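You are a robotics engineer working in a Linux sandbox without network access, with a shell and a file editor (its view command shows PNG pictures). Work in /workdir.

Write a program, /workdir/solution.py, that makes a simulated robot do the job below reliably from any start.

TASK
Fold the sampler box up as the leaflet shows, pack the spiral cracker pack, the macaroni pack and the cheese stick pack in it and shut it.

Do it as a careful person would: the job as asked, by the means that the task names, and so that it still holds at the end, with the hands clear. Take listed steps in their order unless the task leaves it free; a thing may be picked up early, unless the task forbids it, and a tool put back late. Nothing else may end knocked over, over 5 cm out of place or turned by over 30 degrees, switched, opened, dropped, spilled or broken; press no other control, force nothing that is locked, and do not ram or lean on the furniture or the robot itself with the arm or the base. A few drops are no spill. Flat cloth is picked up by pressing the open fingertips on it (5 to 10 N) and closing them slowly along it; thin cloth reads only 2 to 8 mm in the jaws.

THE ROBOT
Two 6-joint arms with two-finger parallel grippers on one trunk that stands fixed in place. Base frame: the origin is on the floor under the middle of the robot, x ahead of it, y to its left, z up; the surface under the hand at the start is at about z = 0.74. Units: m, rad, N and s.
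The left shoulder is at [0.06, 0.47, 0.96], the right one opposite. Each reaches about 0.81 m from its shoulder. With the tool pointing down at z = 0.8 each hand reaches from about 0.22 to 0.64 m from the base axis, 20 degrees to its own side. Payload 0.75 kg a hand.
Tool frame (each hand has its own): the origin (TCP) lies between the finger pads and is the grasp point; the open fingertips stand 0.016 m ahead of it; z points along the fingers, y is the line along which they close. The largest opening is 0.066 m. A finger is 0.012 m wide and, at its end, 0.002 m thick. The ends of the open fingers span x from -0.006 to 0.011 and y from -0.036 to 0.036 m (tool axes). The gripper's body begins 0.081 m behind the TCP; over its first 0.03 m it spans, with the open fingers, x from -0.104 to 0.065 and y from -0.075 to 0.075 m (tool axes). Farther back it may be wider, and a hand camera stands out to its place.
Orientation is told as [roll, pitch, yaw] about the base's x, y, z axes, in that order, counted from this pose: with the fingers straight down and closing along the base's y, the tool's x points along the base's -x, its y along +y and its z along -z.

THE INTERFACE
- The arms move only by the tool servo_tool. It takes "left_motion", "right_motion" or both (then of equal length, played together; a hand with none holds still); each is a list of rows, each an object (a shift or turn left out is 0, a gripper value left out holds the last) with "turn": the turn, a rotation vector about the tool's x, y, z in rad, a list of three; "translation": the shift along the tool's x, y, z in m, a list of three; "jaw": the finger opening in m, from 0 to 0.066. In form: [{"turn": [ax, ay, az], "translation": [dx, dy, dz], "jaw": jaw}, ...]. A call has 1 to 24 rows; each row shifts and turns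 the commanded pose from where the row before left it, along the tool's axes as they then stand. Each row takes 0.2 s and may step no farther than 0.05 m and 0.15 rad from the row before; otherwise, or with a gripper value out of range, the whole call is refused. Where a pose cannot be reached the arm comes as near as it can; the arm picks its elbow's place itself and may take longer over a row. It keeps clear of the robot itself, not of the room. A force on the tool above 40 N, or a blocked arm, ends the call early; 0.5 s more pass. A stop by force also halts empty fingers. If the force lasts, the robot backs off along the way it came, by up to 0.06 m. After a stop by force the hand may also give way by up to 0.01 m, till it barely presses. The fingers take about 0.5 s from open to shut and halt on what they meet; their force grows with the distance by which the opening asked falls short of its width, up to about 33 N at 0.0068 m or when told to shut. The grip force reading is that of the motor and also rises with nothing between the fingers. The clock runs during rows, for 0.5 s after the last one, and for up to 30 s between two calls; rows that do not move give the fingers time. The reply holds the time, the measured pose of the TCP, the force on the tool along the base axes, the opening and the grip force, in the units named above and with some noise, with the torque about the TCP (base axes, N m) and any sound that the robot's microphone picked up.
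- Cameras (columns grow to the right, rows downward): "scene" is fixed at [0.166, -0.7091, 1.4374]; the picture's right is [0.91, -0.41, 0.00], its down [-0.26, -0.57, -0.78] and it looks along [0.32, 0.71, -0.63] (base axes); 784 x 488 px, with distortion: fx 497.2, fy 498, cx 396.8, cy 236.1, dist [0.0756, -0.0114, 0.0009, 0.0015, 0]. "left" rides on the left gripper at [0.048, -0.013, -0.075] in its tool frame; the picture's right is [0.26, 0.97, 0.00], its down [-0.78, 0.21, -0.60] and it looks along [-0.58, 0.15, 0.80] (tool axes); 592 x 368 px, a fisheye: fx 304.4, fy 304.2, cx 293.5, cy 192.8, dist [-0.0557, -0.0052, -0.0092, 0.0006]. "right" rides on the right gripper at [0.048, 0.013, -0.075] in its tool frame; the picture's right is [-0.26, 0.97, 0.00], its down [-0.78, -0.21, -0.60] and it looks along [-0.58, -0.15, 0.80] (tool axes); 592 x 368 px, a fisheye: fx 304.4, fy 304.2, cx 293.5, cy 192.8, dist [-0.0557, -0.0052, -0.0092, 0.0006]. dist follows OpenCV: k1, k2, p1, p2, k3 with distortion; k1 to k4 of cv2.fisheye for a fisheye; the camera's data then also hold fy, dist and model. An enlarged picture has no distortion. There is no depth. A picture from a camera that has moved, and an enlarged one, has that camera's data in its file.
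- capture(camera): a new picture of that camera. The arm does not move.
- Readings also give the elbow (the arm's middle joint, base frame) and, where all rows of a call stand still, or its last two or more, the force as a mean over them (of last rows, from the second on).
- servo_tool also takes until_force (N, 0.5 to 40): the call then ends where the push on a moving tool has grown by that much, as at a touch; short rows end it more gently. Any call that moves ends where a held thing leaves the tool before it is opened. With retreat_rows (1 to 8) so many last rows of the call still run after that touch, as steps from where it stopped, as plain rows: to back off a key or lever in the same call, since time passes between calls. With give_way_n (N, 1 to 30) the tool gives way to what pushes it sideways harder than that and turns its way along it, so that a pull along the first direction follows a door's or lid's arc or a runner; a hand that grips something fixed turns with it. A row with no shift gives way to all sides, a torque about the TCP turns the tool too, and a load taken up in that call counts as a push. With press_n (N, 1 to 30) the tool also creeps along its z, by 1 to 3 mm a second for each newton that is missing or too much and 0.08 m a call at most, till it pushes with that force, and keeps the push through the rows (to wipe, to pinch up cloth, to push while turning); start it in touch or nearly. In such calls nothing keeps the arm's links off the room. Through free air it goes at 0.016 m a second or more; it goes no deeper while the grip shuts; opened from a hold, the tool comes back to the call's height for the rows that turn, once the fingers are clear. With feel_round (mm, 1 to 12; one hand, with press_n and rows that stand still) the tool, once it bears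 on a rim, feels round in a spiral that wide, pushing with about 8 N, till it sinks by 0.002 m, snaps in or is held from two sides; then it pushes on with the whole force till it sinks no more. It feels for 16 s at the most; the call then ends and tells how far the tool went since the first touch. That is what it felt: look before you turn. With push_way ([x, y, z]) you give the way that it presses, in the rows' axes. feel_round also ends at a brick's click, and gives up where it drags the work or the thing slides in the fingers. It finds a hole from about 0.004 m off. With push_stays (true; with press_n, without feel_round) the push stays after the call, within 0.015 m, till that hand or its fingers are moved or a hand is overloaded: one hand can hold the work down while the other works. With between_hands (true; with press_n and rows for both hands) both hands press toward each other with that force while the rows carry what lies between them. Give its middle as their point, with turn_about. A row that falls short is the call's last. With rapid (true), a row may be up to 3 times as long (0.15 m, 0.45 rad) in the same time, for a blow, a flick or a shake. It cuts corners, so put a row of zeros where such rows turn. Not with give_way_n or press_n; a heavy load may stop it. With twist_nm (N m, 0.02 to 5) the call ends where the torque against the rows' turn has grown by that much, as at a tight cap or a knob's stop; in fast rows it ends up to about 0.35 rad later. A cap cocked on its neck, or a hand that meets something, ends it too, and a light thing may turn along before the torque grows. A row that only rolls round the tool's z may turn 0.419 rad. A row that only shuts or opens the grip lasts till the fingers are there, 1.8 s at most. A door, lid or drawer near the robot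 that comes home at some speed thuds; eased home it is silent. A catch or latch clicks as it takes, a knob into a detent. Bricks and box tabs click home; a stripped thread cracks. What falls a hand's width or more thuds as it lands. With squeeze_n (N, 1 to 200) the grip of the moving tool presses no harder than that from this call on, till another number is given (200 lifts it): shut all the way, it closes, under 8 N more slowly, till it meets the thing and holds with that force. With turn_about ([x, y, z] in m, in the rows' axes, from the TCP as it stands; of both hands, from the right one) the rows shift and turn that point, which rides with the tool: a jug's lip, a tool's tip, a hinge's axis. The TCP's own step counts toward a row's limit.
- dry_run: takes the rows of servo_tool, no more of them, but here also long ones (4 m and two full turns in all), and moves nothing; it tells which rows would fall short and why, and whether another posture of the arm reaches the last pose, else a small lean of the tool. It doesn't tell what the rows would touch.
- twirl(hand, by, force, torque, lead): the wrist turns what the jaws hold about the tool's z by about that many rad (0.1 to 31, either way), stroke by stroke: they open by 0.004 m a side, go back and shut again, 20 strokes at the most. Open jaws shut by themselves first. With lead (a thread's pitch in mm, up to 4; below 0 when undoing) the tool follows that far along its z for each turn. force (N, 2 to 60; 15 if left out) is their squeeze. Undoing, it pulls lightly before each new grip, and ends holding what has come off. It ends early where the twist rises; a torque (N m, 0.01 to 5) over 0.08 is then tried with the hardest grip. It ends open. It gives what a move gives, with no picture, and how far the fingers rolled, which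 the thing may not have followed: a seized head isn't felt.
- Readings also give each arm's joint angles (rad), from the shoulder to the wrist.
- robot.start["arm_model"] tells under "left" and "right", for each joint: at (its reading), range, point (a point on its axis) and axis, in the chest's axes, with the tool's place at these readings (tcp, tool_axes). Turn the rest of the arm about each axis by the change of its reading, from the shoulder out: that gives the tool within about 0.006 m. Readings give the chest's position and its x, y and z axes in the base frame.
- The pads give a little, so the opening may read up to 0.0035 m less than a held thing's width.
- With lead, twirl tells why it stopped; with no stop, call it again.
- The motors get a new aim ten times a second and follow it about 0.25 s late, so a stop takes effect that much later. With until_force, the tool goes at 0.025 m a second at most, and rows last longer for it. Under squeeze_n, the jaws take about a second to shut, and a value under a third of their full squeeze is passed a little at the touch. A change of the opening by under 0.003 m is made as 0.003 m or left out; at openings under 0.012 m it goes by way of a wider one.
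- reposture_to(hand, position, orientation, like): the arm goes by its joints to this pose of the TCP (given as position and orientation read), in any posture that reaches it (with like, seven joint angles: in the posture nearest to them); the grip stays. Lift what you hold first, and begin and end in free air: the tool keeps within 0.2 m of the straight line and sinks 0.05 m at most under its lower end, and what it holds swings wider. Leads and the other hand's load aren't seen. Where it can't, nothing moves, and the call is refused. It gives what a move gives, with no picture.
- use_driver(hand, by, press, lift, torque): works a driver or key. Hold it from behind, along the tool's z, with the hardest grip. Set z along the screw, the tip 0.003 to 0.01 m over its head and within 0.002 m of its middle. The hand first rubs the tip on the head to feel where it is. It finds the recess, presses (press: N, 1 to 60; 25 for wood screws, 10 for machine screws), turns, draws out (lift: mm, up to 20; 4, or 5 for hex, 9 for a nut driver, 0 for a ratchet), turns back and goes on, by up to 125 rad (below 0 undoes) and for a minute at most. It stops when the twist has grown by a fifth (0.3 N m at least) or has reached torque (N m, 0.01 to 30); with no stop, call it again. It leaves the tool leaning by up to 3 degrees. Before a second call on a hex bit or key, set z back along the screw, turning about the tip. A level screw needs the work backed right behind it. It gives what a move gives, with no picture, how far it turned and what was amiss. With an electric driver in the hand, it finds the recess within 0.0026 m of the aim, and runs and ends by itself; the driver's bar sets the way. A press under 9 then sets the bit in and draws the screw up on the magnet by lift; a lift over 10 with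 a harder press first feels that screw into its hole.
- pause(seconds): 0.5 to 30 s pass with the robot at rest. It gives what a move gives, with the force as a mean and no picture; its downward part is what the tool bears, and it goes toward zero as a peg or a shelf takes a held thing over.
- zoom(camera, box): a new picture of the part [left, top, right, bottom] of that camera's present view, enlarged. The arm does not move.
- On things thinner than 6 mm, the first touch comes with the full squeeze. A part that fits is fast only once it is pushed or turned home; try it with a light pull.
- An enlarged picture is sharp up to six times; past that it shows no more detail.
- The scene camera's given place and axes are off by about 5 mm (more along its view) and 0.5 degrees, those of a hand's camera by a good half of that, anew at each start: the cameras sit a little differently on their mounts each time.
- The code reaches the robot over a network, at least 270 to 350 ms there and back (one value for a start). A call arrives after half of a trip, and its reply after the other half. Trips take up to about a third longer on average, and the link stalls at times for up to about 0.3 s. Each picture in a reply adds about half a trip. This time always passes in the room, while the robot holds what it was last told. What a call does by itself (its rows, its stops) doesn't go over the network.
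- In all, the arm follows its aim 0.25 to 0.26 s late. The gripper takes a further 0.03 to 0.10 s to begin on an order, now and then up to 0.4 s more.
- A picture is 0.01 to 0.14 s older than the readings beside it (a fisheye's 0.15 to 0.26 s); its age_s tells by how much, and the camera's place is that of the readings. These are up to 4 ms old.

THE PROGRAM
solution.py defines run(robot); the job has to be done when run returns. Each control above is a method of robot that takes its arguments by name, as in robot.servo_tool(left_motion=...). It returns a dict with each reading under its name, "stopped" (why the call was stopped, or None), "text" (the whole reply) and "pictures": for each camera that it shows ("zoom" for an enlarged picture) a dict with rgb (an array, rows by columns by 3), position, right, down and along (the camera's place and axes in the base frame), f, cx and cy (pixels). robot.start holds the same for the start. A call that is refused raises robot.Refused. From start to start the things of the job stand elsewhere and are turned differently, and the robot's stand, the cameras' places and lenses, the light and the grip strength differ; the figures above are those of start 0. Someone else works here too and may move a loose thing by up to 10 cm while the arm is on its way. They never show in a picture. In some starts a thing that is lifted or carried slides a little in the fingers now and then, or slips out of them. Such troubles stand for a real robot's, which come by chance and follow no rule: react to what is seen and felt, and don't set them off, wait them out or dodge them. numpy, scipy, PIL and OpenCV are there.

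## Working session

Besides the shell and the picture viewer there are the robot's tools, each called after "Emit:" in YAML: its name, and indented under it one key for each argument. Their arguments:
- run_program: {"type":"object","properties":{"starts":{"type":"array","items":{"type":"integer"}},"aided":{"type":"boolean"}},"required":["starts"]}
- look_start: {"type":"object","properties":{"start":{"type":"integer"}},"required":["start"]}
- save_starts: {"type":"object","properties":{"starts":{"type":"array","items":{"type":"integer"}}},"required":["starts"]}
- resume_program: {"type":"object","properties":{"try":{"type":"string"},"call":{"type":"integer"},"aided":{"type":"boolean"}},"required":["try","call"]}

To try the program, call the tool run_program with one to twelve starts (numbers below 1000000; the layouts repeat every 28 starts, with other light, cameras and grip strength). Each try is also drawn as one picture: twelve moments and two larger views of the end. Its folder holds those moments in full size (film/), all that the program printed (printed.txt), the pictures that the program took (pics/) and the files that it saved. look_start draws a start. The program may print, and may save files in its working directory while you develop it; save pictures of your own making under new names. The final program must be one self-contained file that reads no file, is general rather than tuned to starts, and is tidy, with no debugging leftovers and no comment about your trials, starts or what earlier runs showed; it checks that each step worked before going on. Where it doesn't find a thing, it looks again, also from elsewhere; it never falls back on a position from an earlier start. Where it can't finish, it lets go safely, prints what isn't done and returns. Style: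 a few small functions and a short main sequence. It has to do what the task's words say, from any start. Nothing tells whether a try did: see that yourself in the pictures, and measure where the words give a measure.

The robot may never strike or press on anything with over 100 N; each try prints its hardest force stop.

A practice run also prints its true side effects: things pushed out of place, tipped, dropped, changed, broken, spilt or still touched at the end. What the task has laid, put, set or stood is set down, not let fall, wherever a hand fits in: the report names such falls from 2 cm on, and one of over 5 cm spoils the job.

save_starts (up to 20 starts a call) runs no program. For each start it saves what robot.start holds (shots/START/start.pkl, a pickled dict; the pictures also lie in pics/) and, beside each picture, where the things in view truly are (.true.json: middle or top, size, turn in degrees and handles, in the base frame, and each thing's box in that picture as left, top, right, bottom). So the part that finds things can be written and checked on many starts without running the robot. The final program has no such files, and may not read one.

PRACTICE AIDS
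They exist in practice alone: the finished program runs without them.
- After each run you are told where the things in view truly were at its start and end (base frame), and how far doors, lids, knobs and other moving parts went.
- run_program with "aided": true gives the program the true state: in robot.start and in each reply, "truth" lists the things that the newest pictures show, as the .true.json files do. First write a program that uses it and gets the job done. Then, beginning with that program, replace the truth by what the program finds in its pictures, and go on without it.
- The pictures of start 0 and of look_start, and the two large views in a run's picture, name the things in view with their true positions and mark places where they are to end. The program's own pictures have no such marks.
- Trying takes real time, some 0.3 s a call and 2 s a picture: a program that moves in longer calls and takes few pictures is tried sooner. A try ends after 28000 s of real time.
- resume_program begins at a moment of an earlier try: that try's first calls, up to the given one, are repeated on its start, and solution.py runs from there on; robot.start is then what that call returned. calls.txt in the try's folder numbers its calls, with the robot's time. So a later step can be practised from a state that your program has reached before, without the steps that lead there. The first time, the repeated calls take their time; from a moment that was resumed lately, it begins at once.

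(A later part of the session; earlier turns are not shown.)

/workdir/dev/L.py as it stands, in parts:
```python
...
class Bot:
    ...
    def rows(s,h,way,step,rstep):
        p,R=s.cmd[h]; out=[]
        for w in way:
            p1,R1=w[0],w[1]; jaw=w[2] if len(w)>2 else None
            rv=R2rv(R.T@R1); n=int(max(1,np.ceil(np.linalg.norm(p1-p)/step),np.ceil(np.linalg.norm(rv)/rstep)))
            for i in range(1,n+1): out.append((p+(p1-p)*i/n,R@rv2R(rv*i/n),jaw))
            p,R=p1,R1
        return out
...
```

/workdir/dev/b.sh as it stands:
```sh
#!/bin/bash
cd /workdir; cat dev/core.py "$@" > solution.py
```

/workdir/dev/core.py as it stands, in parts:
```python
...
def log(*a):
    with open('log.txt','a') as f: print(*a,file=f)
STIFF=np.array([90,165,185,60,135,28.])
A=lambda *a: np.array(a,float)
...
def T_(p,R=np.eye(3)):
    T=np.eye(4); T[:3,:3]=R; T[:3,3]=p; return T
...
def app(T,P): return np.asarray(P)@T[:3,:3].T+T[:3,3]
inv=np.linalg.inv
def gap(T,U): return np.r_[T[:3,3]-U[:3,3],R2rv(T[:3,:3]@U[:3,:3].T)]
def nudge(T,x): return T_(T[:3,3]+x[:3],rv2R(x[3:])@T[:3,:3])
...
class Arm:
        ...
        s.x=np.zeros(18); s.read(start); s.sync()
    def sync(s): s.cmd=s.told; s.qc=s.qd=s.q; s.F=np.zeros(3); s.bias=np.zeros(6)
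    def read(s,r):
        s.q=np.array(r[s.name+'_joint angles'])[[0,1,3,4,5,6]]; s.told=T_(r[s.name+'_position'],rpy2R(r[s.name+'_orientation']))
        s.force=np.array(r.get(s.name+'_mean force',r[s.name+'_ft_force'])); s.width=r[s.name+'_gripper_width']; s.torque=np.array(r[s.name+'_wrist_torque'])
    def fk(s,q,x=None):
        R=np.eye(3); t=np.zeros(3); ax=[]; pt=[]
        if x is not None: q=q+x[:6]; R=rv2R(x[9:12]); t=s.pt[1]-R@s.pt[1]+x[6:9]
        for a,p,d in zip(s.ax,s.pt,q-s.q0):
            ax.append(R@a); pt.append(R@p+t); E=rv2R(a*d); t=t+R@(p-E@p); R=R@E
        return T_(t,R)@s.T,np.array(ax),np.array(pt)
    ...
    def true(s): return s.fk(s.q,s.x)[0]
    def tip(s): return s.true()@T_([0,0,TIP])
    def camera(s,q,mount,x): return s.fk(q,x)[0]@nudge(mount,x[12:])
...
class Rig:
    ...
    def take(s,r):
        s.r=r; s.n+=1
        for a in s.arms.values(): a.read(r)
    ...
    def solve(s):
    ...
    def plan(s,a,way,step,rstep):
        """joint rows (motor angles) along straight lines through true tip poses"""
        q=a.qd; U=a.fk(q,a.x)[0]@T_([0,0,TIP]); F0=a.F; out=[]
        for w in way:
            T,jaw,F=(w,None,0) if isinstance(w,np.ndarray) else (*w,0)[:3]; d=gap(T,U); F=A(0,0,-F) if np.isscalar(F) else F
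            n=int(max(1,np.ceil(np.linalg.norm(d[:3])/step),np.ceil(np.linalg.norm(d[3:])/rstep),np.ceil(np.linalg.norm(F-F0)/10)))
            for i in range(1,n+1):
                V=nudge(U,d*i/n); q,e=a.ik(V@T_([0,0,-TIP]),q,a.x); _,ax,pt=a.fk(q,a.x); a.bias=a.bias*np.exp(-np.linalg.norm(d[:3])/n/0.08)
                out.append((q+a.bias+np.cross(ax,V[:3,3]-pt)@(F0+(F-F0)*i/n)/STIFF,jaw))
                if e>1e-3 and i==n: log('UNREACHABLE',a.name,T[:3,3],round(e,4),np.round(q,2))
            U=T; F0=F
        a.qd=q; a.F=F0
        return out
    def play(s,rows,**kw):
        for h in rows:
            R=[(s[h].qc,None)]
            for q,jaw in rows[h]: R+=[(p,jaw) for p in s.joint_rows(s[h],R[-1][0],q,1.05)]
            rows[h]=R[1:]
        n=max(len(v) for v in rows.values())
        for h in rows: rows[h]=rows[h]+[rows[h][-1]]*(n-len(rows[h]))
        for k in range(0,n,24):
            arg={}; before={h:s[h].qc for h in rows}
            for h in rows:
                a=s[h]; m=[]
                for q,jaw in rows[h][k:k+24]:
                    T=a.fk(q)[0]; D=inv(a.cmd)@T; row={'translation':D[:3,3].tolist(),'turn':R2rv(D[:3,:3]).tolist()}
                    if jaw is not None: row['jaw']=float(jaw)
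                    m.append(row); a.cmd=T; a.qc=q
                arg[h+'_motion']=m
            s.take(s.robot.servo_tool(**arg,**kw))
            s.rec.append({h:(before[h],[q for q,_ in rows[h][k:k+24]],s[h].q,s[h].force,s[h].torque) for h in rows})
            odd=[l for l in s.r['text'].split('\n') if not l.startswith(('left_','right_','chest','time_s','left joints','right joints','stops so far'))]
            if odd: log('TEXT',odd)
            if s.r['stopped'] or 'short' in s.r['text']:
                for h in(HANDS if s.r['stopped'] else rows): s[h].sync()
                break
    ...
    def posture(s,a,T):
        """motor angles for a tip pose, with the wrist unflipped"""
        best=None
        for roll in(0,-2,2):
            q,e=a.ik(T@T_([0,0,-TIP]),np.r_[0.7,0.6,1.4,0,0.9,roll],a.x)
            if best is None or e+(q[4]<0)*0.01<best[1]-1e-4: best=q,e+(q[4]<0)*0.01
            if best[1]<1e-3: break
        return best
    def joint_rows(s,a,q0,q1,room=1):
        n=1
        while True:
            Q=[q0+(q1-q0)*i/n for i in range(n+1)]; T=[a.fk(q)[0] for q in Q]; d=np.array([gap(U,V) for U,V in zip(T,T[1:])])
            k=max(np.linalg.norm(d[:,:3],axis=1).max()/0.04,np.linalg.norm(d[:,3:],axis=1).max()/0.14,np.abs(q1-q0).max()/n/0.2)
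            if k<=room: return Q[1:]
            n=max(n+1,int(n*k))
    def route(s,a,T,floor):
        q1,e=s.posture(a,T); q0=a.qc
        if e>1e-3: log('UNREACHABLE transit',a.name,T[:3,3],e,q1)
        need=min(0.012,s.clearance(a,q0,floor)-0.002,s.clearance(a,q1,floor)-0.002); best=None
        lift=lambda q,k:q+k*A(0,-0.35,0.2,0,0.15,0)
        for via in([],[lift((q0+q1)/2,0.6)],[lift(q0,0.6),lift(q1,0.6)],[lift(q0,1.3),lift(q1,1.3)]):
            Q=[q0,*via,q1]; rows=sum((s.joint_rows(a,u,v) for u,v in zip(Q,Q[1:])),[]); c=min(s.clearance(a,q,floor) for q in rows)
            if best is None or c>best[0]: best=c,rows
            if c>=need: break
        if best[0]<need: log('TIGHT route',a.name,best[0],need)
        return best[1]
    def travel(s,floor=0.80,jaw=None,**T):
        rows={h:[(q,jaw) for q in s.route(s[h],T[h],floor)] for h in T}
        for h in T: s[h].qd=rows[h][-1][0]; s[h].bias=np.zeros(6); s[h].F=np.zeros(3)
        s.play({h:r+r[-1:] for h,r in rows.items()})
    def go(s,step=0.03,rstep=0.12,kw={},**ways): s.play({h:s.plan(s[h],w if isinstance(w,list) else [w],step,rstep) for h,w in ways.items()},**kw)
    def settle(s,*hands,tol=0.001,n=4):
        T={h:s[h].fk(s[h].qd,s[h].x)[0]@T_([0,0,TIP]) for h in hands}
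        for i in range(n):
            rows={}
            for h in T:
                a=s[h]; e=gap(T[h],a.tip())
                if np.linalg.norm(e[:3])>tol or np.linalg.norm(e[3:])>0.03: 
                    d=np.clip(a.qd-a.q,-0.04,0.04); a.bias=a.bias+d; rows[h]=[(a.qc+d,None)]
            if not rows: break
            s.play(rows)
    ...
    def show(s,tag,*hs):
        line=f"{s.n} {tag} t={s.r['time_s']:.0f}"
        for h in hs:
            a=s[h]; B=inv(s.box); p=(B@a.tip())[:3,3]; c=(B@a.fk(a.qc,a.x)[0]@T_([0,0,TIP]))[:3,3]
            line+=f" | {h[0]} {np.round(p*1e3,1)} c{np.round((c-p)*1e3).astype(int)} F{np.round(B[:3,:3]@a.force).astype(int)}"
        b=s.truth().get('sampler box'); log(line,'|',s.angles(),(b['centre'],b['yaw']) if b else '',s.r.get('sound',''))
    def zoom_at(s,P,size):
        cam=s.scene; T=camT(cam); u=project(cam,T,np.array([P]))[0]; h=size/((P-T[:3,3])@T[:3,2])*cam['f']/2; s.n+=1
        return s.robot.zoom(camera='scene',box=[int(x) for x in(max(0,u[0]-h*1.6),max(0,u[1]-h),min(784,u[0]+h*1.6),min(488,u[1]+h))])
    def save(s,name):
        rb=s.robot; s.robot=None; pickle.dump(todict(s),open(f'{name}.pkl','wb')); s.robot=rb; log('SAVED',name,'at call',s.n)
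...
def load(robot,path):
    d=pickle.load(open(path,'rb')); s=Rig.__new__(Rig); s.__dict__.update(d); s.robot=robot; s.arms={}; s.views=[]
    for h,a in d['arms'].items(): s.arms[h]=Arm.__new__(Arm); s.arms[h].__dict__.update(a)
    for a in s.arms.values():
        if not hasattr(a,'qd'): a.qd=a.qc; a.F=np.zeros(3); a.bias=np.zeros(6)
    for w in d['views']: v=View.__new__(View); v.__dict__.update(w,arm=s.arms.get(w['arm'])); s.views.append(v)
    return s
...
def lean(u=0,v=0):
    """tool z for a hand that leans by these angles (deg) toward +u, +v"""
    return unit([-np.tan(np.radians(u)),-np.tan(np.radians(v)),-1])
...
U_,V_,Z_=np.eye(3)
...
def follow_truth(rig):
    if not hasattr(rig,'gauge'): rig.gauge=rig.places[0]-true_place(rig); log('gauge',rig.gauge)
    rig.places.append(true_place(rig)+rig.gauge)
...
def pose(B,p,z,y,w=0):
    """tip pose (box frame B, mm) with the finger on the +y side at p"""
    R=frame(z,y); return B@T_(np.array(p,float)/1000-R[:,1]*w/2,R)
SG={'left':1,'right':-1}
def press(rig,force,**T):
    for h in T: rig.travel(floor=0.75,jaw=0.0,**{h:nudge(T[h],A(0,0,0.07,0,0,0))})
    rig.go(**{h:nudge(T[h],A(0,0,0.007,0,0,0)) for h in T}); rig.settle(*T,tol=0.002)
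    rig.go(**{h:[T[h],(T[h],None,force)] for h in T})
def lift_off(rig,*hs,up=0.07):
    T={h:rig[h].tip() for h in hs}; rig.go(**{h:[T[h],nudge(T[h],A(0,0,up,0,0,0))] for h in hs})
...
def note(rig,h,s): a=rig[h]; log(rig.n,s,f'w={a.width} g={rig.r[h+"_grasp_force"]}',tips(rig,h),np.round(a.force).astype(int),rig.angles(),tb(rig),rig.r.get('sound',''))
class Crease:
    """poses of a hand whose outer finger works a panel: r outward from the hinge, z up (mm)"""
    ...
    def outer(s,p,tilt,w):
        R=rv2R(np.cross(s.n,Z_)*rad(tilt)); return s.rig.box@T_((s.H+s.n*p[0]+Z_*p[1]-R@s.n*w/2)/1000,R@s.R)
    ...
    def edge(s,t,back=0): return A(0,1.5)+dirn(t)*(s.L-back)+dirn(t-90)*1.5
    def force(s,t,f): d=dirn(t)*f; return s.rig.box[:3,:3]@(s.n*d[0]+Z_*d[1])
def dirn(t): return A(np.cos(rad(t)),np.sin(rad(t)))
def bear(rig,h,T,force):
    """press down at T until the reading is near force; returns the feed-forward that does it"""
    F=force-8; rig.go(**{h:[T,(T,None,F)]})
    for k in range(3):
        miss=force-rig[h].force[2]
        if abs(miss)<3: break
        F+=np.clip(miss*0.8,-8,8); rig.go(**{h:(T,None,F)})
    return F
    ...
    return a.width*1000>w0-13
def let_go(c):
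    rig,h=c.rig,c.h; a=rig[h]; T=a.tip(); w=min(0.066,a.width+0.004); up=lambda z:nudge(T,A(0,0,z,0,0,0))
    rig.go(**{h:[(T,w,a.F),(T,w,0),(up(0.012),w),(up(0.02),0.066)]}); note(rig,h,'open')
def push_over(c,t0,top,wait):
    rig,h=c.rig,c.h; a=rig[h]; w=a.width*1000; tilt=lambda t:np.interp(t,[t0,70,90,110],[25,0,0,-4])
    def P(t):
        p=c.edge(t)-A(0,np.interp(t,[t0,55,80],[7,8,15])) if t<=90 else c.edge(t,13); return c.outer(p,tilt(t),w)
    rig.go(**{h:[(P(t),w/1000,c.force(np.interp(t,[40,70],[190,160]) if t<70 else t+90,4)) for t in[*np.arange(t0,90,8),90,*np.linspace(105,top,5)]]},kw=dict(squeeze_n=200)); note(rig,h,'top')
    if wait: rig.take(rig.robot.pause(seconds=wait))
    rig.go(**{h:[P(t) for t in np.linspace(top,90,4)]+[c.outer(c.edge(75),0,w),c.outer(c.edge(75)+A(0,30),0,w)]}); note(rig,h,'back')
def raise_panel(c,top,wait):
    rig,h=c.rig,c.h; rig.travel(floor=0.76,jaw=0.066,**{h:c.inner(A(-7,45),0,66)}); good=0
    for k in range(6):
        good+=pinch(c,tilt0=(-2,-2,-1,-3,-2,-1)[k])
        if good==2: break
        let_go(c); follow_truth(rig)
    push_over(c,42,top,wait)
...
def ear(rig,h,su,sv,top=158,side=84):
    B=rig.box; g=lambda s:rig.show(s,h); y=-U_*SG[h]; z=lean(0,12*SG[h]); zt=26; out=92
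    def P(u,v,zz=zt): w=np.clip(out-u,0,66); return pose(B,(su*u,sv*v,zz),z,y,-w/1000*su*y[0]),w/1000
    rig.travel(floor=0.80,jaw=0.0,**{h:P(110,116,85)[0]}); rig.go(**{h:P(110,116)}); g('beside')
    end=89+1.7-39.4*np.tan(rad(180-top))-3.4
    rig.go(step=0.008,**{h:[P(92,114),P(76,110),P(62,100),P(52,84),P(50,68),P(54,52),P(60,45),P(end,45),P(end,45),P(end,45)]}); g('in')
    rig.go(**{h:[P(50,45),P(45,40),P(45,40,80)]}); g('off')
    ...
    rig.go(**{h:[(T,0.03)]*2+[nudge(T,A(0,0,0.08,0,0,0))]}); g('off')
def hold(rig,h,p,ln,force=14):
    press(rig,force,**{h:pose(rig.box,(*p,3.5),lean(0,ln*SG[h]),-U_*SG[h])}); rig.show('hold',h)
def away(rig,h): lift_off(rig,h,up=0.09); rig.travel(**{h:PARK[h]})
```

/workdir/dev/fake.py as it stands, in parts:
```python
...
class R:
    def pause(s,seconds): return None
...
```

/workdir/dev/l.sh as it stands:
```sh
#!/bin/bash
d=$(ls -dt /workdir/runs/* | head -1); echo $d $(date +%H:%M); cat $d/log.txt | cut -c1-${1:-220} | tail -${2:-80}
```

Emit:
run_program:
  starts: [0,2]
  aided: true

```text
start 0: the program ran to its end; ended at 79 s after 43 calls; force stops 0; side effects: none; picture: runs/029_start0/film.png
truly, at the start (base frame, m): sampler box middle [0.502, 0.015, 0.741], turned 178.0 degrees; spiral cracker pack middle [0.637, 0.355, 0.754], turned -7.0 degrees; sampler box inside top [0.502, 0.014, 0.743], turned 178.0 degrees; macaroni pack middle [0.499, 0.334, 0.754], turned 33.0 degrees; cheese stick pack middle [0.508, -0.405, 0.754], turned -83.0 degrees; sampler box right back ear middle [0.387, -0.088, 0.741], turned to 0.0 degrees (shut 90.0, open 0.0); sampler box right lid wing middle [0.395, -0.194, 0.741], turned to 0.0 degrees (shut 90.0, open 0.0); sampler box right side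 middle [0.39, 0.018, 0.741], turned to 0.0 degrees (shut 90.0, open 0.0); sampler box inner wall middle [0.506, 0.18, 0.741], turned to -0.0 degrees (shut 90.0, open 0.0); sampler box right front ear middle [0.393, 0.126, 0.741], turned to -0.0 degrees (shut 90.0, open 0.0); sampler box wall top middle [0.506, 0.152, 0.741], turned to -0.0 degrees (shut 90.0, open 0.0); sampler box back wall middle [0.499, -0.092, 0.741], turned to -0.0 degrees (shut 90.0, open 0.0); sampler box front wall middle [0.505, 0.123, 0.741], turned to -0.0 degrees (shut 90.0, open 0.0); sampler box lid middle [0.496, -0.194, 0.741], turned to 0.0 degrees (shut 90.0, open 0.0); sampler box lid flap middle [0.494, -0.291, 0.741], turned to 0.0 degrees (shut 90.0, open 0.0); sampler box leaflet middle [0.689, -0.097, 0.89], turned -91.0 degrees
truly, at the end (base frame, m): sampler box middle [0.502, 0.015, 0.741], turned 178.0 degrees; spiral cracker pack middle [0.637, 0.355, 0.754], turned -7.0 degrees; sampler box inside top [0.502, 0.014, 0.743], turned 178.0 degrees; macaroni pack middle [0.499, 0.334, 0.754], turned 33.0 degrees; cheese stick pack middle [0.508, -0.405, 0.754], turned -83.0 degrees; sampler box lid flap middle [0.494, -0.291, 0.741], turned to 0.0 degrees (shut 90.0, open 0.0); sampler box right lid wing middle [0.395, -0.194, 0.741], turned to 0.0 degrees (shut 90.0, open 0.0); sampler box lid middle [0.496, -0.194, 0.741], turned to 0.0 degrees (shut 90.0, open 0.0); sampler box inner wall middle [0.506, 0.18, 0.741], turned to -0.0 degrees (shut 90.0, open 0.0); sampler box right front ear middle [0.393, 0.126, 0.741], turned to -0.0 degrees (shut 90.0, open 0.0); sampler box wall top middle [0.506, 0.152, 0.741], turned to -0.0 degrees (shut 90.0, open 0.0); sampler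 box right back ear middle [0.387, -0.088, 0.741], turned to 0.0 degrees (shut 90.0, open 0.0); sampler box front wall middle [0.505, 0.123, 0.741], turned to -0.0 degrees (shut 90.0, open 0.0); sampler box left lid wing middle [0.598, -0.2, 0.741], turned to 0.0 degrees (shut 90.0, open 0.0); sampler box back wall middle [0.499, -0.092, 0.741], turned to -0.0 degrees (shut 90.0, open 0.0); sampler box left front ear middle [0.617, 0.12, 0.741], turned to -0.0 degrees (shut 90.0, open 0.0)
truly, parts that move: sampler box right back ear turns from 90 (shut) to 0 (open) degrees: 0 at the start, 0 to 0 on the way, 0 at the end; sampler box right lid wing turns from 90 (shut) to 0 (open) degrees: 0 at the start, 0 to 0 on the way, 0 at the end; sampler box right side turns from 90 (shut) to 0 (open) degrees: 0 at the start, 0 to 0 on the way, 0 at the end; sampler box inner wall turns from 90 (shut) to 0 (open) degrees: -0 at the start, -0 to -0 on the way, -0 at the end; sampler box right front ear turns from 90 (shut) to 0 (open) degrees: -0 at the start, -0 to -0 on the way, -0 at the end; sampler box wall top turns from 90 (shut) to 0 (open) degrees: -0 at the start, -0 to -0 on the way, -0 at the end; sampler box back wall turns from 90 (shut) to 0 (open) degrees: -0 at the start, -0 to -0 on the way, -0 at the end; sampler box front wall turns from 90 (shut) to 0 (open) degrees: -0 at the start, -0 to -0 on the way, -0 at the end

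start 2: the program ran to its end; ended at 81 s after 43 calls; force stops 0; side effects: none; picture: runs/029_start2/film.png
truly, at the start (base frame, m): sampler box middle [0.416, 0.107, 0.741], turned 174.0 degrees; spiral cracker pack middle [0.521, 0.359, 0.754], turned 42.0 degrees; sampler box inside top [0.416, 0.105, 0.743], turned 174.0 degrees; macaroni pack middle [0.348, 0.376, 0.754], turned 84.0 degrees; cheese stick pack middle [0.416, -0.406, 0.754], turned 28.0 degrees; sampler box wall top middle [0.431, 0.242, 0.741], turned to -0.0 degrees (shut 90.0, open 0.0); sampler box inner wall middle [0.434, 0.271, 0.741], turned to -0.0 degrees (shut 90.0, open 0.0); sampler box back wall middle [0.404, 0.0, 0.741], turned to -0.0 degrees (shut 90.0, open 0.0); sampler box right back ear middle [0.293, 0.013, 0.741], turned to 0.0 degrees (shut 90.0, open 0.0); sampler box front wall middle [0.428, 0.214, 0.741], turned to -0.0 degrees (shut 90.0, open 0.0); sampler box lid middle [0.393, -0.101, 0.741], turned to 0.0 degrees (shut 90.0, open 0.0); sampler box right lid wing middle [0.292, -0.093, 0.741], turned to 0.0 degrees (shut 90.0, open 0.0); sampler box right front ear middle [0.316, 0.226, 0.741], turned to -0.0 degrees (shut 90.0, open 0.0); sampler box right side middle [0.304, 0.119, 0.741], turned to 0.0 degrees (shut 90.0, open 0.0); sampler box left front ear middle [0.539, 0.202, 0.741], turned to -0.0 degrees (shut 90.0, open 0.0); sampler box left back ear middle [0.516, -0.011, 0.741], turned to 0.0 degrees (shut 90.0, open 0.0)
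truly, at the end (base frame, m): sampler box middle [0.416, 0.107, 0.741], turned 174.0 degrees; spiral cracker pack middle [0.521, 0.359, 0.754], turned 42.0 degrees; sampler box inside top [0.416, 0.105, 0.743], turned 174.0 degrees; macaroni pack middle [0.348, 0.376, 0.754], turned 84.0 degrees; cheese stick pack middle [0.416, -0.406, 0.754], turned 28.0 degrees; sampler box inner wall middle [0.434, 0.271, 0.741], turned to -0.0 degrees (shut 90.0, open 0.0); sampler box wall top middle [0.431, 0.242, 0.741], turned to -0.0 degrees (shut 90.0, open 0.0); sampler box lid flap middle [0.383, -0.198, 0.741], turned to 0.0 degrees (shut 90.0, open 0.0); sampler box right front ear middle [0.316, 0.226, 0.741], turned to -0.0 degrees (shut 90.0, open 0.0); sampler box front wall middle [0.428, 0.214, 0.741], turned to -0.0 degrees (shut 90.0, open 0.0); sampler box left front ear middle [0.539, 0.202, 0.741], turned to -0.0 degrees (shut 90.0, open 0.0); sampler box lid middle [0.393, -0.101, 0.741], turned to 0.0 degrees (shut 90.0, open 0.0); sampler box right lid wing middle [0.292, -0.093, 0.741], turned to 0.0 degrees (shut 90.0, open 0.0); sampler box right side middle [0.304, 0.119, 0.741], turned to 0.0 degrees (shut 90.0, open 0.0); sampler box left lid wing middle [0.494, -0.115, 0.741], turned to 0.0 degrees (shut 90.0, open 0.0); sampler box left side middle [0.527, 0.095, 0.741], turned to 0.0 degrees (shut 90.0, open 0.0)
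truly, parts that move: sampler box wall top turns from 90 (shut) to 0 (open) degrees: -0 at the start, -0 to -0 on the way, -0 at the end; sampler box inner wall turns from 90 (shut) to 0 (open) degrees: -0 at the start, -0 to -0 on the way, -0 at the end; sampler box back wall turns from 90 (shut) to 0 (open) degrees: -0 at the start, -0 to -0 on the way, -0 at the end; sampler box right back ear turns from 90 (shut) to 0 (open) degrees: 0 at the start, 0 to 0 on the way, 0 at the end; sampler box front wall turns from 90 (shut) to 0 (open) degrees: -0 at the start, -0 to -0 on the way, -0 at the end; sampler box lid turns from 90 (shut) to 0 (open) degrees: 0 at the start, 0 to 0 on the way, 0 at the end; sampler box right lid wing turns from 90 (shut) to 0 (open) degrees: 0 at the start, 0 to 0 on the way, 0 at the end; sampler box right front ear turns from 90 (shut) to 0 (open) degrees: -0 at the start, -0 to -0 on the way, -0 at the end
```

```bash
cd /workdir && cat > dev/t10.py <<'EOF'
import sys; exec(open('/workdir/dev/core.py').read())
for run in('029_start0','029_start2'):
    D,M=pickle.load(open(f'/workdir/runs/{run}/lag.pkl','rb'))
    for h in HANDS:
        a=Arm.__new__(Arm); a.__dict__.update(M[h]); d=[x[h] for x in D]
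        s,qc,q=(np.array([x[i] for x in d]) for i in range(3)); lag=qc-q
        kin=np.array([gap(x[3],a.fk(x[2])[0]) for x in d]); print(run,h,'told-fk rms',np.round(kin.std(0)*1e3,1))
        f=((lag*s)[0::2]+(lag*s)[1::2])/2; print(' f',np.round(f.mean(0)*1e3,1),'sd',np.round(f.std(0)*1e3,1)); r=lag-s*f.mean(0); print(' offs',np.round(r.mean(0)*1e3,1),np.round(r.std(0)*1e3,1))
        def Jm(q):
            U,ax,pt=a.fk(q); return np.c_[np.cross(ax,U[:3,3]-pt),ax].T,U,ax,pt
        def rigid(q):
            J,U,_,_=Jm(q); p=U[:3,3]; E=np.eye(6); E[:3,3:]=-np.cross(np.eye(3),p-A(0.35,0,1)).T.T*-1; return np.linalg.solve(J,E)
        def grav(q):
            J,U,ax,pt=Jm(q); out=[]
            for P,n in((pt[2],2),(pt[4],4),(U[:3,3],6)): out.append(np.cross(ax,P-pt)[:,2]*(np.arange(6)<n)/STIFF)
            return np.array(out).T
        for name,fn in(('none',lambda q:np.zeros((6,0))),('const',lambda q:np.eye(6)),('rigid',rigid),('grav',grav),('both',lambda q:np.c_[rigid(q),grav(q)])):
            X=np.vstack([np.c_[np.diag(si),fn(qi)] for si,qi in zip(s,q)]); w=np.tile([2,2,2,1,1,0.5],len(q)); c=np.linalg.lstsq(X*w[:,None],lag.ravel()*w,rcond=None)[0]; e=(lag.ravel()-X@c).reshape(-1,6)
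            tip=np.array([(Jm(qi)[0]@ei)[:3] for qi,ei in zip(q,e)]); print('  ',name,np.round(np.sqrt((e**2).mean(0))*1e3,1),'tip',np.round(np.sqrt((tip**2).mean(0))*1e3,1),np.round(c[6:]*(1e3 if name in('const','rigid') else 1),1) if name!='both' else '')
EOF
python3 dev/t10.py
```

```text
029_start0 left told-fk rms [0.3 0.3 0.3 1.1 1.  0.9]
 f [ 4.9 11.   7.7  3.3  3.2  4.7] sd [1.9 1.7 2.3 2.4 2.2 3.3]
 offs [ 0.5 -0.9 -1.9 -1.2  0.9  1.3] [2.9 2.9 4.8 8.1 4.7 7.2]
   none [2.9 3.1 5.1 8.2 4.8 7.3] tip [1.  1.4 1.5] []
   const [2.9 2.9 4.8 8.1 4.7 7.2] tip [1.1 1.3 1.2] [ 0.5 -0.9 -1.9 -1.2  0.9  1.3]
   rigid [2.9 2.9 4.7 7.3 5.4 6.6] tip [1.  1.4 1.2] [ 0.4  0.2  0.9  1.2  0.6 -1.6]
   grav [2.9 3.1 4.7 7.5 5.1 7.3] tip [1.2 1.3 1.2] [-2.   3.8 -2.5]
   both [2.9 2.9 4.7 6.8 5.5 6.6] tip [1.1 1.4 1.1] 
029_start0 right told-fk rms [0.3 0.2 0.2 0.8 1.2 1.3]
 f [ 3.2 10.5  9.1  4.3  3.4  5.4] sd [2.1 2.1 1.5 2.4 1.4 3.7]
 offs [  0.3  -1.1  -2.7 -17.1  -2.4  12.5] [3.6 4.4 3.4 7.5 3.8 7.2]
   none [ 3.6  4.5  4.3 18.7  4.5 14.4] tip [1.9 2.2 2. ] []
   const [3.6 4.4 3.4 7.5 3.8 7.2] tip [1.5 1.5 1.8] [  0.3  -1.1  -2.7 -17.1  -2.4  12.5]
   rigid [3.8 5.2 3.4 6.5 4.9 6.7] tip [1.3 1.4 2.1] [ 1.5 -3.   3.8 -9.9 -4.2 -0.2]
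   grav [ 3.6  4.1  4.1 16.4  5.8 14.4] tip [2.2 2.  1.8] [-2.5  9.8 -7.5]
   both [4.1 3.6 3.4 6.6 4.9 6.8] tip [1.3 1.5 1.4] 
029_start2 left told-fk rms [0.3 0.3 0.3 0.8 1.2 1.1]
 f [ 4.3 10.4  8.   3.5  2.6  5.5] sd [1.3 2.7 1.8 1.6 1.6 1.6]
 offs [-0.7 -2.7  3.5  0.1 -4.1 -0.8] [3.  4.4 4.1 7.2 3.5 7.2]
   none [3.  5.2 5.4 7.2 5.4 7.3] tip [1.  1.2 1.2] []
   const [3.  4.4 4.1 7.2 3.5 7.2] tip [1.  1.1 1.1] [-0.7 -2.7  3.5  0.1 -4.1 -0.8]
   rigid [3.1 4.  3.9 6.4 5.3 7.4] tip [1.4 1.2 1.3] [-1.3  1.  -0.3  0.8  2.4 -0.6]
   grav [3.  3.9 3.9 7.  5.4 7.3] tip [1.3 1.3 1.2] [12.6 -1.3 -1.4]
   both [3.  3.2 3.8 5.8 4.8 7.4] tip [1.1 1.  1. ] 
029_start2 right told-fk rms [0.3 0.2 0.3 0.8 1.1 0.8]
 f [ 4.2 11.3 10.   4.9  3.3  5. ] sd [1.8 1.8 2.6 2.9 2.4 3. ]
 offs [  1.7   1.8 -11.4 -26.8   3.7  18.3] [ 4.2  4.5  6.1 10.9  4.7 10.5]
   none [ 4.6  4.8 12.9 29.   6.  21.1] tip [3.4 2.3 2.2] []
   const [ 4.2  4.5  6.1 10.9  4.7 10.5] tip [1.9 2.1 1.5] [  1.7   1.8 -11.4 -26.8   3.7  18.3]
   rigid [5.6 4.7 5.3 9.6 5.7 7.3] tip [1.5 1.9 2. ] [  2.3  -3.3   6.1 -11.9  -4.7  -4.5]
   grav [ 4.6  7.3  6.6 25.1  6.4 21.1] tip [2.5 2.7 2.9] [-26.2  21.  -12. ]
   both [5.8 4.  5.2 9.5 5.9 7.3] tip [1.6 2.1 1.9] 
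```

```bash
cd /workdir && python3 - <<'EOF'
s=open('dev/core.py').read()
s=s.replace("STIFF=np.array([90,165,185,60,135,28.])","STIFF=np.array([90,165,185,60,135,28.]); STICK=np.array([4.2,10.8,8.7,4,3,5])/1000")
s=s.replace("s.F=np.zeros(3); s.bias=np.zeros(6)\n    def read","s.F=np.zeros(3); s.bias=np.zeros(6); s.way=np.zeros(6)\n    def read")
s=s.replace("T=a.fk(q)[0]; D=inv(a.cmd)@T;","a.way=np.clip(a.way+(q-a.qc)/0.002,-1,1); T=a.fk(q+STICK*a.way)[0]; D=inv(a.cmd)@T;")
s=s.replace("s.joint_rows(s[h],R[-1][0],q,1.05)","s.joint_rows(s[h],R[-1][0],q)").replace("def joint_rows(s,a,q0,q1,room=1):","def joint_rows(s,a,q0,q1):").replace("if k<=room: return","if k<=1: return")
s=s.replace(".max()/0.04,np.linalg.norm(d[:,3:],axis=1).max()/0.14",".max()/0.032,np.linalg.norm(d[:,3:],axis=1).max()/0.115")
s=s.replace("def go(s,step=0.03,rstep=0.12,","def go(s,step=0.028,rstep=0.1,")
s=s.replace("; a.bias=a.bias*np.exp(-np.linalg.norm(d[:3])/n/0.08)","")
s=s.replace("""rows={h:[(q,jaw) for q in s.route(s[h],T[h],floor)] for h in T}
        for h in T: s[h].qd=rows[h][-1][0]; s[h].bias=np.zeros(6); s[h].F=np.zeros(3)""","""rows={}
        for h in T: a=s[h]; Q=s.route(a,T[h],floor); a.qd=Q[-1]; a.F=np.zeros(3); rows[h]=[(q+a.bias,jaw) for q in Q]""")
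s=s.replace("q1,e=s.posture(a,T); q0=a.qc","q1,e=s.posture(a,T); q0=a.qd")
s=s.replace("        if not hasattr(a,'qd'): a.qd=a.qc; a.F=np.zeros(3); a.bias=np.zeros(6)","        if not hasattr(a,'qd'): a.qd=a.qc; a.F=np.zeros(3); a.bias=np.zeros(6)\n        if not hasattr(a,'way'): a.way=np.zeros(6); a.bias=np.zeros(6)")
s=s.replace("d=np.clip(a.qd-a.q,-0.04,0.04);","d=0.8*np.clip(a.qd-a.q,-0.04,0.04);")
s=s.replace("def settle(s,*hands,tol=0.001,n=4):","def settle(s,*hands,tol=0.0012,n=3):").replace("or np.linalg.norm(e[3:])>0.03","or np.linalg.norm(e[3:])>0.015")
s=s.replace("T={h:s[h].fk(s[h].qd,s[h].x)[0]@T_([0,0,TIP]) for h in hands}","T={h:s[h].goal() for h in hands}")
s=s.replace("    def tip(s): return","    def goal(s): return s.fk(s.qd,s.x)[0]@T_([0,0,TIP])\n    def tip(s): return")
open('dev/core.py','w').write(s)
EOF
cat > dev/e3.py <<'EOF'
def run(robot):
    rig=load(robot,'/workdir/runs/018_start13/s1.pkl'); rng=np.random.default_rng(1)
    away(rig,'right')
    for h in HANDS:
        a=rig[h]; P=lambda p:pose(rig.box,p,lean(0,9*SG[h]),-U_*SG[h]); e=lambda:np.round(gap(a.tip(),a.goal())*1e3).astype(int)
        for c in(A(100,40*SG[h],60),A(-100,40*SG[h],60)):
            rig.travel(floor=0.76,**{h:P(c)}); L=[e()]; rig.settle(h); L.append(e()[:3])
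            for k in range(6): rig.go(**{h:P(c+rng.uniform(-25,25,3))}); L.append(e()[:3])
            log(h,*L,np.round(a.bias*1e3))
        away(rig,h)
EOF
dev/b.sh dev/e3.py
```

```text
(no output)
```

Emit:
resume_program:
  try: "runs/018_start13"
  call: 54
  aided: true

```text
start 13: the program ran to its end; ended at 186 s after 46 calls; force stops 0; side effects: none; picture: runs/030_start13/film.png
truly, at the start (base frame, m): sampler box middle [0.411, 0.001, 0.741], turned -179.0 degrees; spiral cracker pack middle [0.624, 0.186, 0.754], turned 34.0 degrees; sampler box inside top [0.411, -0.001, 0.743], turned -179.0 degrees; macaroni pack middle [0.476, 0.299, 0.754], turned 73.0 degrees; cheese stick pack middle [0.37, -0.385, 0.754], turned -119.0 degrees; sampler box right back ear middle [0.301, -0.107, 0.741], turned to 0.0 degrees (shut 90.0, open 0.0); sampler box back wall middle [0.413, -0.106, 0.741], turned to -0.0 degrees (shut 90.0, open 0.0); sampler box right side middle [0.299, -0.001, 0.741], turned to 0.0 degrees (shut 90.0, open 0.0); sampler box right lid wing middle [0.312, -0.213, 0.741], turned to 0.0 degrees (shut 90.0, open 0.0); sampler box lid middle [0.414, -0.208, 0.741], turned to 0.0 degrees (shut 90.0, open 0.0); sampler box right front ear middle [0.298, 0.107, 0.741], turned to -0.0 degrees (shut 90.0, open 0.0); sampler box inner wall middle [0.409, 0.166, 0.741], turned to -0.0 degrees (shut 90.0, open 0.0); sampler box wall top middle [0.409, 0.137, 0.741], turned to -0.0 degrees (shut 90.0, open 0.0); sampler box front wall middle [0.41, 0.108, 0.741], turned to -0.0 degrees (shut 90.0, open 0.0); sampler box left back ear middle [0.525, -0.104, 0.741], turned to 0.0 degrees (shut 90.0, open 0.0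); sampler box leaflet middle [0.641, -0.124, 0.89], turned -90.0 degrees
truly, at the end (base frame, m): sampler box middle [0.398, 0.05, 0.741], turned 180.0 degrees; spiral cracker pack middle [0.624, 0.186, 0.754], turned 34.0 degrees; sampler box inside top [0.398, 0.048, 0.743], turned 180.0 degrees; macaroni pack middle [0.476, 0.299, 0.754], turned 73.0 degrees; cheese stick pack middle [0.37, -0.385, 0.754], turned -119.0 degrees; sampler box lid flap middle [0.397, -0.257, 0.742], turned to 0.1 degrees (shut 90.0, open 0.0); sampler box inner wall middle [0.399, 0.215, 0.742], turned to 0.2 degrees (shut 90.0, open 0.0); sampler box wall top middle [0.399, 0.186, 0.742], turned to -0.2 degrees (shut 90.0, open 0.0); sampler box right front ear middle [0.287, 0.158, 0.742], turned to 0.0 degrees (shut 90.0, open 0.0); sampler box right lid wing middle [0.296, -0.162, 0.742], turned to 0.3 degrees (shut 90.0, open 0.0); sampler box front wall middle [0.399, 0.157, 0.742], turned to 0.3 degrees (shut 90.0, open 0.0); sampler box lid middle [0.397, -0.159, 0.742], turned to -0.0 degrees (shut 90.0, open 0.0); sampler box left lid wing middle [0.499, -0.163, 0.742], turned to 0.3 degrees (shut 90.0, open 0.0); sampler box left front ear middle [0.511, 0.157, 0.742], turned to 0.0 degrees (shut 90.0, open 0.0)
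truly, parts that move: sampler box right back ear turns from 90 (shut) to 0 (open) degrees: 0 at the start, 0 to 0.1 on the way, 0.1 at the end; sampler box back wall turns from 90 (shut) to 0 (open) degrees: -0 at the start, -0 to 0.1 on the way, 0 at the end; sampler box right side turns from 90 (shut) to 0 (open) degrees: 0 at the start, 0 to 0.1 on the way, 0.1 at the end; sampler box right lid wing turns from 90 (shut) to 0 (open) degrees: 0 at the start, 0 to 0.3 on the way, 0.3 at the end; sampler box lid turns from 90 (shut) to 0 (open) degrees: 0 at the start, -0.1 to 0 on the way, -0 at the end; sampler box right front ear turns from 90 (shut) to 0 (open) degrees: -0 at the start, -0 to -0 on the way, 0 at the end; sampler box inner wall turns from 90 (shut) to 0 (open) degrees: -0 at the start, -0 to 0.2 on the way, 0.2 at the end; sampler box wall top turns from 90 (shut) to 0 (open) degrees: -0 at the start, -0.2 to -0 on the way, -0.2 at the end
```

```bash
cd /workdir && dev/l.sh 260 50
```

```text
/workdir/runs/030_start13 17:54
left [-2  1 -3  7 12  1] [ 0 -1 -1] [ 0 -1 -1] [1 0 3] [ 2  0 -2] [ 2 -1  2] [ 2 -1  4] [1 1 4] [ -2. -17.  11.  -2. -12.   0.]
left [  3   0   3  -8 -11   1] [-1 -2  1] [-1  0  0] [0 0 0] [ 1 -1  1] [-1  0 -1] [0 0 1] [-1  0  0] [-1. -7.  7.  5. -8. -6.]
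UNREACHABLE transit right [0.4964 0.0114 0.8   ] 0.044081257460712286 [0.8199 1.1817 0.0749 0.0453 1.5768 2.4399]
UNREACHABLE right [0.4734 0.0129 0.798 ] 0.1117 [0.85 1.18 0.07 0.05 1.59 2.47]
UNREACHABLE right [0.4745 0.0185 0.8176] 0.0911 [0.85 1.12 0.47 0.04 1.4  2.46]
UNREACHABLE right [ 0.501  -0.0006  0.817 ] 0.0421 [0.8  1.18 0.15 0.05 1.57 2.42]
UNREACHABLE right [0.4969 0.012  0.8127] 0.0977 [0.82 1.06 0.47 0.05 1.39 2.42]
UNREACHABLE right [0.4788 0.0275 0.8092] 0.1016 [0.86 1.07 0.47 0.04 1.39 2.46]
UNREACHABLE right [ 0.5107 -0.004   0.8151] 0.0947 [0.79 1.06 0.47 0.05 1.4  2.39]
right [ -1  -1 -18 -27   8   4] [-12 -14 -51] [-11 -17 -59] [ -8 -17 -44] [-11 -16 -56] [ -9 -14 -47] [ -8 -17 -48] [-11 -14 -45] [ -2.  96. -96.  11.  96.  22.]
right [  -2  -12  -41 -110   52  -15] [-2 -2 -8] [-1 -1 -8] [-3 -1 -5] [ 0 -1 -6] [-2 -2 -5] [-2 -1 -9] [ 2 -2 -3] [  4.   0. -18.  24.  10.  -3.]
```

```bash
cd /workdir && python3 - <<'EOF'
s=open('dev/core.py').read()
a=s.index('def let_go('); b=s.index('def raise_panel')
s=s[:a]+'''def let_go(c):
    rig,h=c.rig,c.h; a=rig[h]; T=a.tip(); w=min(0.066,a.width+0.004); up=lambda z:nudge(T,A(0,0,z,0,0,0))
    rig.go(**{h:[(T,w,a.F),(T,w,0),(up(0.012),w),(up(0.02),0.066)]}); note(rig,h,'open')
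def push_over(c,t0,top,wait):
    rig,h=c.rig,c.h; a=rig[h]; w=a.width*1000-4; tilt=lambda t:np.interp(t,[t0,t0+8,90,110],[12,0,0,-4])
    def P(t):
        p=c.edge(t)+dirn(tilt(t)-90)*np.interp(t,[t0,55,80],[9,11,15])-A(2,0) if t<=90 else c.edge(t,13); return c.outer(p,tilt(t),w)
    W=lambda ts:[(P(t),w/1000,c.force(max(180,t+90),4)) for t in ts]
    rig.go(**{h:W([t0,t0+4,t0+8])}); note(rig,h,'untilt')
    rig.go(**{h:W([*np.arange(t0+14,90,8),90,*np.linspace(105,top,5)])}); note(rig,h,'top')
    if wait: rig.take(rig.robot.pause(seconds=wait))
    rig.go(**{h:[P(t) for t in np.linspace(top,90,4)]+[c.outer(c.edge(75),0,w),c.outer(c.edge(75)+A(0,30),0,w)]}); note(rig,h,'back')
'''+s[b:]
a=s.index('def press('); b=s.index('def lift_off')
s=s[:a]+'''def press(rig,force,**T):
    for h in T: rig.travel(floor=0.75,jaw=0.0,**{h:nudge(T[h],A(0,0,0.07,0,0,0))})
    rig.go(**{h:nudge(T[h],A(0,0,0.007,0,0,0)) for h in T}); rig.settle(*T,tol=0.002)
    for h in T: bear(rig,h,T[h],force)
'''+s[b:]
s=s.replace("def hold(rig,h,p,ln,force=14):","def hold(rig,h,p,ln,force=20):").replace("F=force-8; rig.go","F=force-5; rig.go")
open('dev/core.py','w').write(s)
EOF
cat > dev/e2.py <<'EOF'
def run(robot):
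    rig=load(robot,'/workdir/runs/018_start13/s1.pkl'); h='left'
    lift_off(rig,'right'); follow_truth(rig); hold(rig,'right',(0,-55),20)
    for sg in(1,-1):
        raise_panel(Crease(rig,h,(86.5*sg,45),(sg,0),-U_,51.5),147,7); follow_truth(rig); rig.show('x',h,'right')
    rig.save('sides')
    for su in(1,-1): ear(rig,h,su,1); follow_truth(rig)
    rig.zoom_at(app(rig.box,A(0,0,0.03)),0.25); rig.save('ears')
EOF
dev/b.sh dev/e2.py
```

```text
(no output)
```

Emit:
resume_program:
  try: "runs/018_start13"
  call: 54
  aided: true

```text
start 13: the program ran to its end; ended at 247 s after 72 calls; force stops 0; side effects: sampler is still touched; picture: runs/031_start13/film.png
truly, at the start (base frame, m): sampler box middle [0.411, 0.001, 0.741], turned -179.0 degrees; spiral cracker pack middle [0.624, 0.186, 0.754], turned 34.0 degrees; sampler box inside top [0.411, -0.001, 0.743], turned -179.0 degrees; macaroni pack middle [0.476, 0.299, 0.754], turned 73.0 degrees; cheese stick pack middle [0.37, -0.385, 0.754], turned -119.0 degrees; sampler box right back ear middle [0.301, -0.107, 0.741], turned to 0.0 degrees (shut 90.0, open 0.0); sampler box back wall middle [0.413, -0.106, 0.741], turned to -0.0 degrees (shut 90.0, open 0.0); sampler box right side middle [0.299, -0.001, 0.741], turned to 0.0 degrees (shut 90.0, open 0.0); sampler box right lid wing middle [0.312, -0.213, 0.741], turned to 0.0 degrees (shut 90.0, open 0.0); sampler box lid middle [0.414, -0.208, 0.741], turned to 0.0 degrees (shut 90.0, open 0.0); sampler box right front ear middle [0.298, 0.107, 0.741], turned to -0.0 degrees (shut 90.0, open 0.0); sampler box inner wall middle [0.409, 0.166, 0.741], turned to -0.0 degrees (shut 90.0, open 0.0); sampler box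 wall top middle [0.409, 0.137, 0.741], turned to -0.0 degrees (shut 90.0, open 0.0); sampler box front wall middle [0.41, 0.108, 0.741], turned to -0.0 degrees (shut 90.0, open 0.0); sampler box left back ear middle [0.525, -0.104, 0.741], turned to 0.0 degrees (shut 90.0, open 0.0); sampler box leaflet middle [0.641, -0.124, 0.89], turned -90.0 degrees
truly, at the end (base frame, m): sampler box middle [0.417, 0.044, 0.741], turned 173.0 degrees; spiral cracker pack middle [0.624, 0.186, 0.754], turned 34.0 degrees; sampler box inside top [0.417, 0.042, 0.743], turned 173.0 degrees; macaroni pack middle [0.476, 0.299, 0.754], turned 73.0 degrees; cheese stick pack middle [0.37, -0.385, 0.754], turned -119.0 degrees; sampler box back wall middle [0.404, -0.063, 0.742], turned to 0.1 degrees (shut 90.0, open 0.0); sampler box right side middle [0.313, 0.056, 0.759], turned to 44.2 degrees (shut 90.0, open 0.0); sampler box right front ear middle [0.326, 0.163, 0.759], turned to -1.6 degrees (shut 90.0, open 0.0); sampler box right back ear middle [0.3, -0.05, 0.759], turned to 0.1 degrees (shut 90.0, open 0.0); sampler box left back ear middle [0.515, -0.076, 0.748], turned to 0.1 degrees (shut 90.0, open 0.0); sampler box front wall middle [0.43, 0.15, 0.742], turned to 0.0 degrees (shut 90.0, open 0.0); sampler box left side middle [0.528, 0.03, 0.748], turned to 14.8 degrees (shut 90.0, open 0.0); sampler box lid middle [0.392, -0.164, 0.742], turned to -0.2 degrees (shut 90.0, open 0.0); sampler box wall top middle [0.434, 0.179, 0.742], turned to -0.2 degrees (shut 90.0, open 0.0); sampler box inner wall middle [0.437, 0.207, 0.742], turned to 0.2 degrees (shut 90.0, open 0.0); sampler box left lid wing middle [0.493, -0.18, 0.742], turned to 0.3 degrees (shut 90.0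, open 0.0)
truly, parts that move: sampler box right back ear turns from 90 (shut) to 0 (open) degrees: 0 at the start, 0 to 0.1 on the way, 0.1 at the end; sampler box back wall turns from 90 (shut) to 0 (open) degrees: -0 at the start, -0 to 0.2 on the way, 0.1 at the end; sampler box right side turns from 90 (shut) to 0 (open) degrees: 0 at the start, 0 to 80.9 on the way, 44.2 at the end; sampler box right lid wing turns from 90 (shut) to 0 (open) degrees: 0 at the start, 0 to 0.3 on the way, 0.2 at the end; sampler box lid turns from 90 (shut) to 0 (open) degrees: 0 at the start, -0.2 to 0 on the way, -0.2 at the end; sampler box right front ear turns from 90 (shut) to 0 (open) degrees: -0 at the start, -1.6 to -0 on the way, -1.6 at the end; sampler box inner wall turns from 90 (shut) to 0 (open) degrees: -0 at the start, -0 to 0.2 on the way, 0.2 at the end; sampler box wall top turns from 90 (shut) to 0 (open) degrees: -0 at the start, -0.2 to -0 on the way, -0.2 at the end
```

```bash
cd /workdir && dev/l.sh 200 50
```

```text
/workdir/runs/031_start13 17:58
64 hold t=121 | r [ -1.2 -57.4   2.3] c[-12  -6 -20] F[-2 -3 10] |  ([0.399, 0.05, 0.741], 180.0) 
70 down w=0.0658 g=0.1 [146.9  44.    1. ] [81.1 43.9  3.2] [10 -6 23]  ([0.399, 0.05], 180.0) 
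71 shut w=0.0551 g=9.8 [136.3  43.5   2. ] [81.3 43.4  3.9] [ 5 -4 17]  ([0.399, 0.05], 180.0) 
72 roll w=0.0081 g=0.0 [92.6 42.8  7.8] [85.1 42.9  4.6] [-6  1 16] F.side=2 ([0.399, 0.05], 180.0) 
73 open w=0.066 g=0.1 [121.5  41.   45.3] [61.  41.8 18.8] [ 4 -4 -3] F.side=2 ([0.399, 0.051], 180.0) 
81 down w=0.0658 g=0.1 [143.1  44.7   0.7] [77.3 44.5  3.1] [-3  4 11] F.side=2 ([0.399, 0.051], 180.0) 
82 shut w=0.0575 g=10.6 [135.3  45.2   0.7] [77.9 44.8  2.9] [ 4 -1 13] F.side=2 ([0.399, 0.051], 180.0) 
83 roll w=0.0494 g=5.3 [128.   45.9  25.6] [83.3 45.8  4.7] [10 -6  9] F.side=30 ([0.398, 0.051], -180.0) 
84 open w=0.066 g=0.0 [136.5  47.8  50.9] [76.8 47.5 22.8] [ 2 -2 -3] F.side=10 ([0.397, 0.051], -179.0) 
89 down w=0.0653 g=0.1 [145.4  46.    1.6] [80.2 45.2  3.1] [ 0 -1 24] F.side=10 ([0.397, 0.051], -179.0) 
90 shut w=0.0549 g=9.6 [134.5  45.4   1.7] [79.6 44.8  3.1] [ 6 -4 19] F.side=10 ([0.397, 0.051], -179.0) 
91 roll w=0.051 g=6.5 [128.6  45.3  25.5] [82.2 44.7  4.3] [10 -6 16] F.side=38 ([0.397, 0.051], -179.0) 
92 untilt w=0.0465 g=0.0 [108.   39.   29.2] [61.5 39.6 29.8] [-7  5  2] F.side=15 ([0.392, 0.053], -177.0) 
93 top w=0.0465 g=0.2 [47.8 45.9 17.2] [ 1.5 46.1 21.2] [ 5 -5 -3] F.side=15 ([0.392, 0.053], -177.0) 
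95 back w=0.0465 g=0.0 [102.   48.8  80.3] [55.5 48.5 80.4] [-1  0 -3] F.side=15 ([0.392, 0.053], -177.0) 
95 x t=181 | l [85.7 42.7 80.3] c[ 0 -2  6] F[-1  0 -3] | r [ -1.  -57.2   1.8] c[-10  -9 -19] F[-1 -1 11] | F.side=15 ([0.392, 0.053, 0.741], -177.0) 
102 down w=0.0658 g=0.7 [-80.4  45.4   3.2] [-146.2   46.3    0.7] [-1  2 12] F.side=15 ([0.392, 0.053], -177.0) 
103 shut w=0.0575 g=9.6 [-81.3  45.5   2.8] [-138.8   46.2    0.8] [-4  6 23] F.side=15 ([0.392, 0.053], -177.0) 
104 roll w=0.0525 g=7.5 [-84.   46.2   3.7] [-131.3   46.8   26.3] [-5  5 22] F.side=15 N.side=30 ([0.392, 0.053], -177.0) 
105 open w=0.0655 g=0.0 [-78.9  45.4  20. ] [-138.1   46.2   48. ] [ 1 -1 -3] F.side=15 N.side=10 ([0.392, 0.053], -177.0) 
111 down w=0.0653 g=0.1 [-79.2  44.4   3.1] [-144.4   45.1    0.6] [-1  1 13] F.side=15 N.side=10 ([0.393, 0.053], -177.0) 
112 shut w=0.058 g=9.6 [-79.6  44.7   2.9] [-137.6   45.2    1. ] [-5  6 23] F.side=15 N.side=11 ([0.393, 0.053], -177.0) 
113 roll w=0.053 g=6.3 [-81.4  44.3   4.2] [-129.4   44.9   26.8] [-4  3 21] F.side=15 N.side=42 ([0.393, 0.053], -177.0) 
114 untilt w=0.0491 g=1.8 [-68.2  48.1  27.1] [-117.3   48.    27.5] [ 1 -4 -3] F.side=15 N.side=36 ([0.402, 0.05], 179.0) 
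115 top w=0.0491 g=1.7 [-13.6  44.3  21.6] [-62.6  44.9  19. ] [-8  6  3] F.side=15 N.side=80 ([0.417, 0.043], 174.0) 
117 back w=0.0486 g=0.2 [-51.2  45.8  80.7] [-99.8  45.5  80.6] [ 0  0 -3] F.side=15 N.side=46 ([0.418, 0.043], 173.0) 
117 x t=225 | l [-109.3   38.7   80.6] c[-1 -1  1] F[ 0  0 -3] | r [ -2.8 -56.8   2.3] c[-24  -3 -20] F[ 2 -1 10] | F.side=15 N.side=46 ([0.418, 0.043, 0.741], 173.0) 
SAVED sides at call 117
119 beside t=229 | l [109.2 116.8  25.4] c[2 0 2] F[0 1 1] | F.side=15 N.side=46 ([0.418, 0.043, 0.741], 173.0) 
120 in t=234 | l [81.7 45.9 23.9] c[ 1 -1  4] F[-9  5  2] | F.side=15 N.side=46 ([0.418, 0.043, 0.741], 173.0) 
121 off t=236 | l [68.3 41.4 73.6] c[ 1 -1  8] F[ 0  0 -4] | F.side=15 N.side=46 ([0.418, 0.043, 0.741], 173.0) 
123 beside t=240 | l [-109.3  115.7   27.2] c[0 1 0] F[ 2 -1  2] | F.side=15 N.side=46 ([0.417, 0.043, 0.741], 173.0) 
124 in t=245 | l [-81.   47.4  24.5] c[ 0 -2  3] F[ 4 -3 -3] | F.side=15 N.frontear=-2 N.side=44 ([0.417, 0.044, 0.741], 173.0) 
125 off t=247 | l [-68.6  39.9  78.4] c[1 0 3] F[ 0  1 -3] | F.side=15 N.frontear=-2 N.side=44 ([0.417, 0.044, 0.741], 173.0) 
SAVED ears at call 126
```

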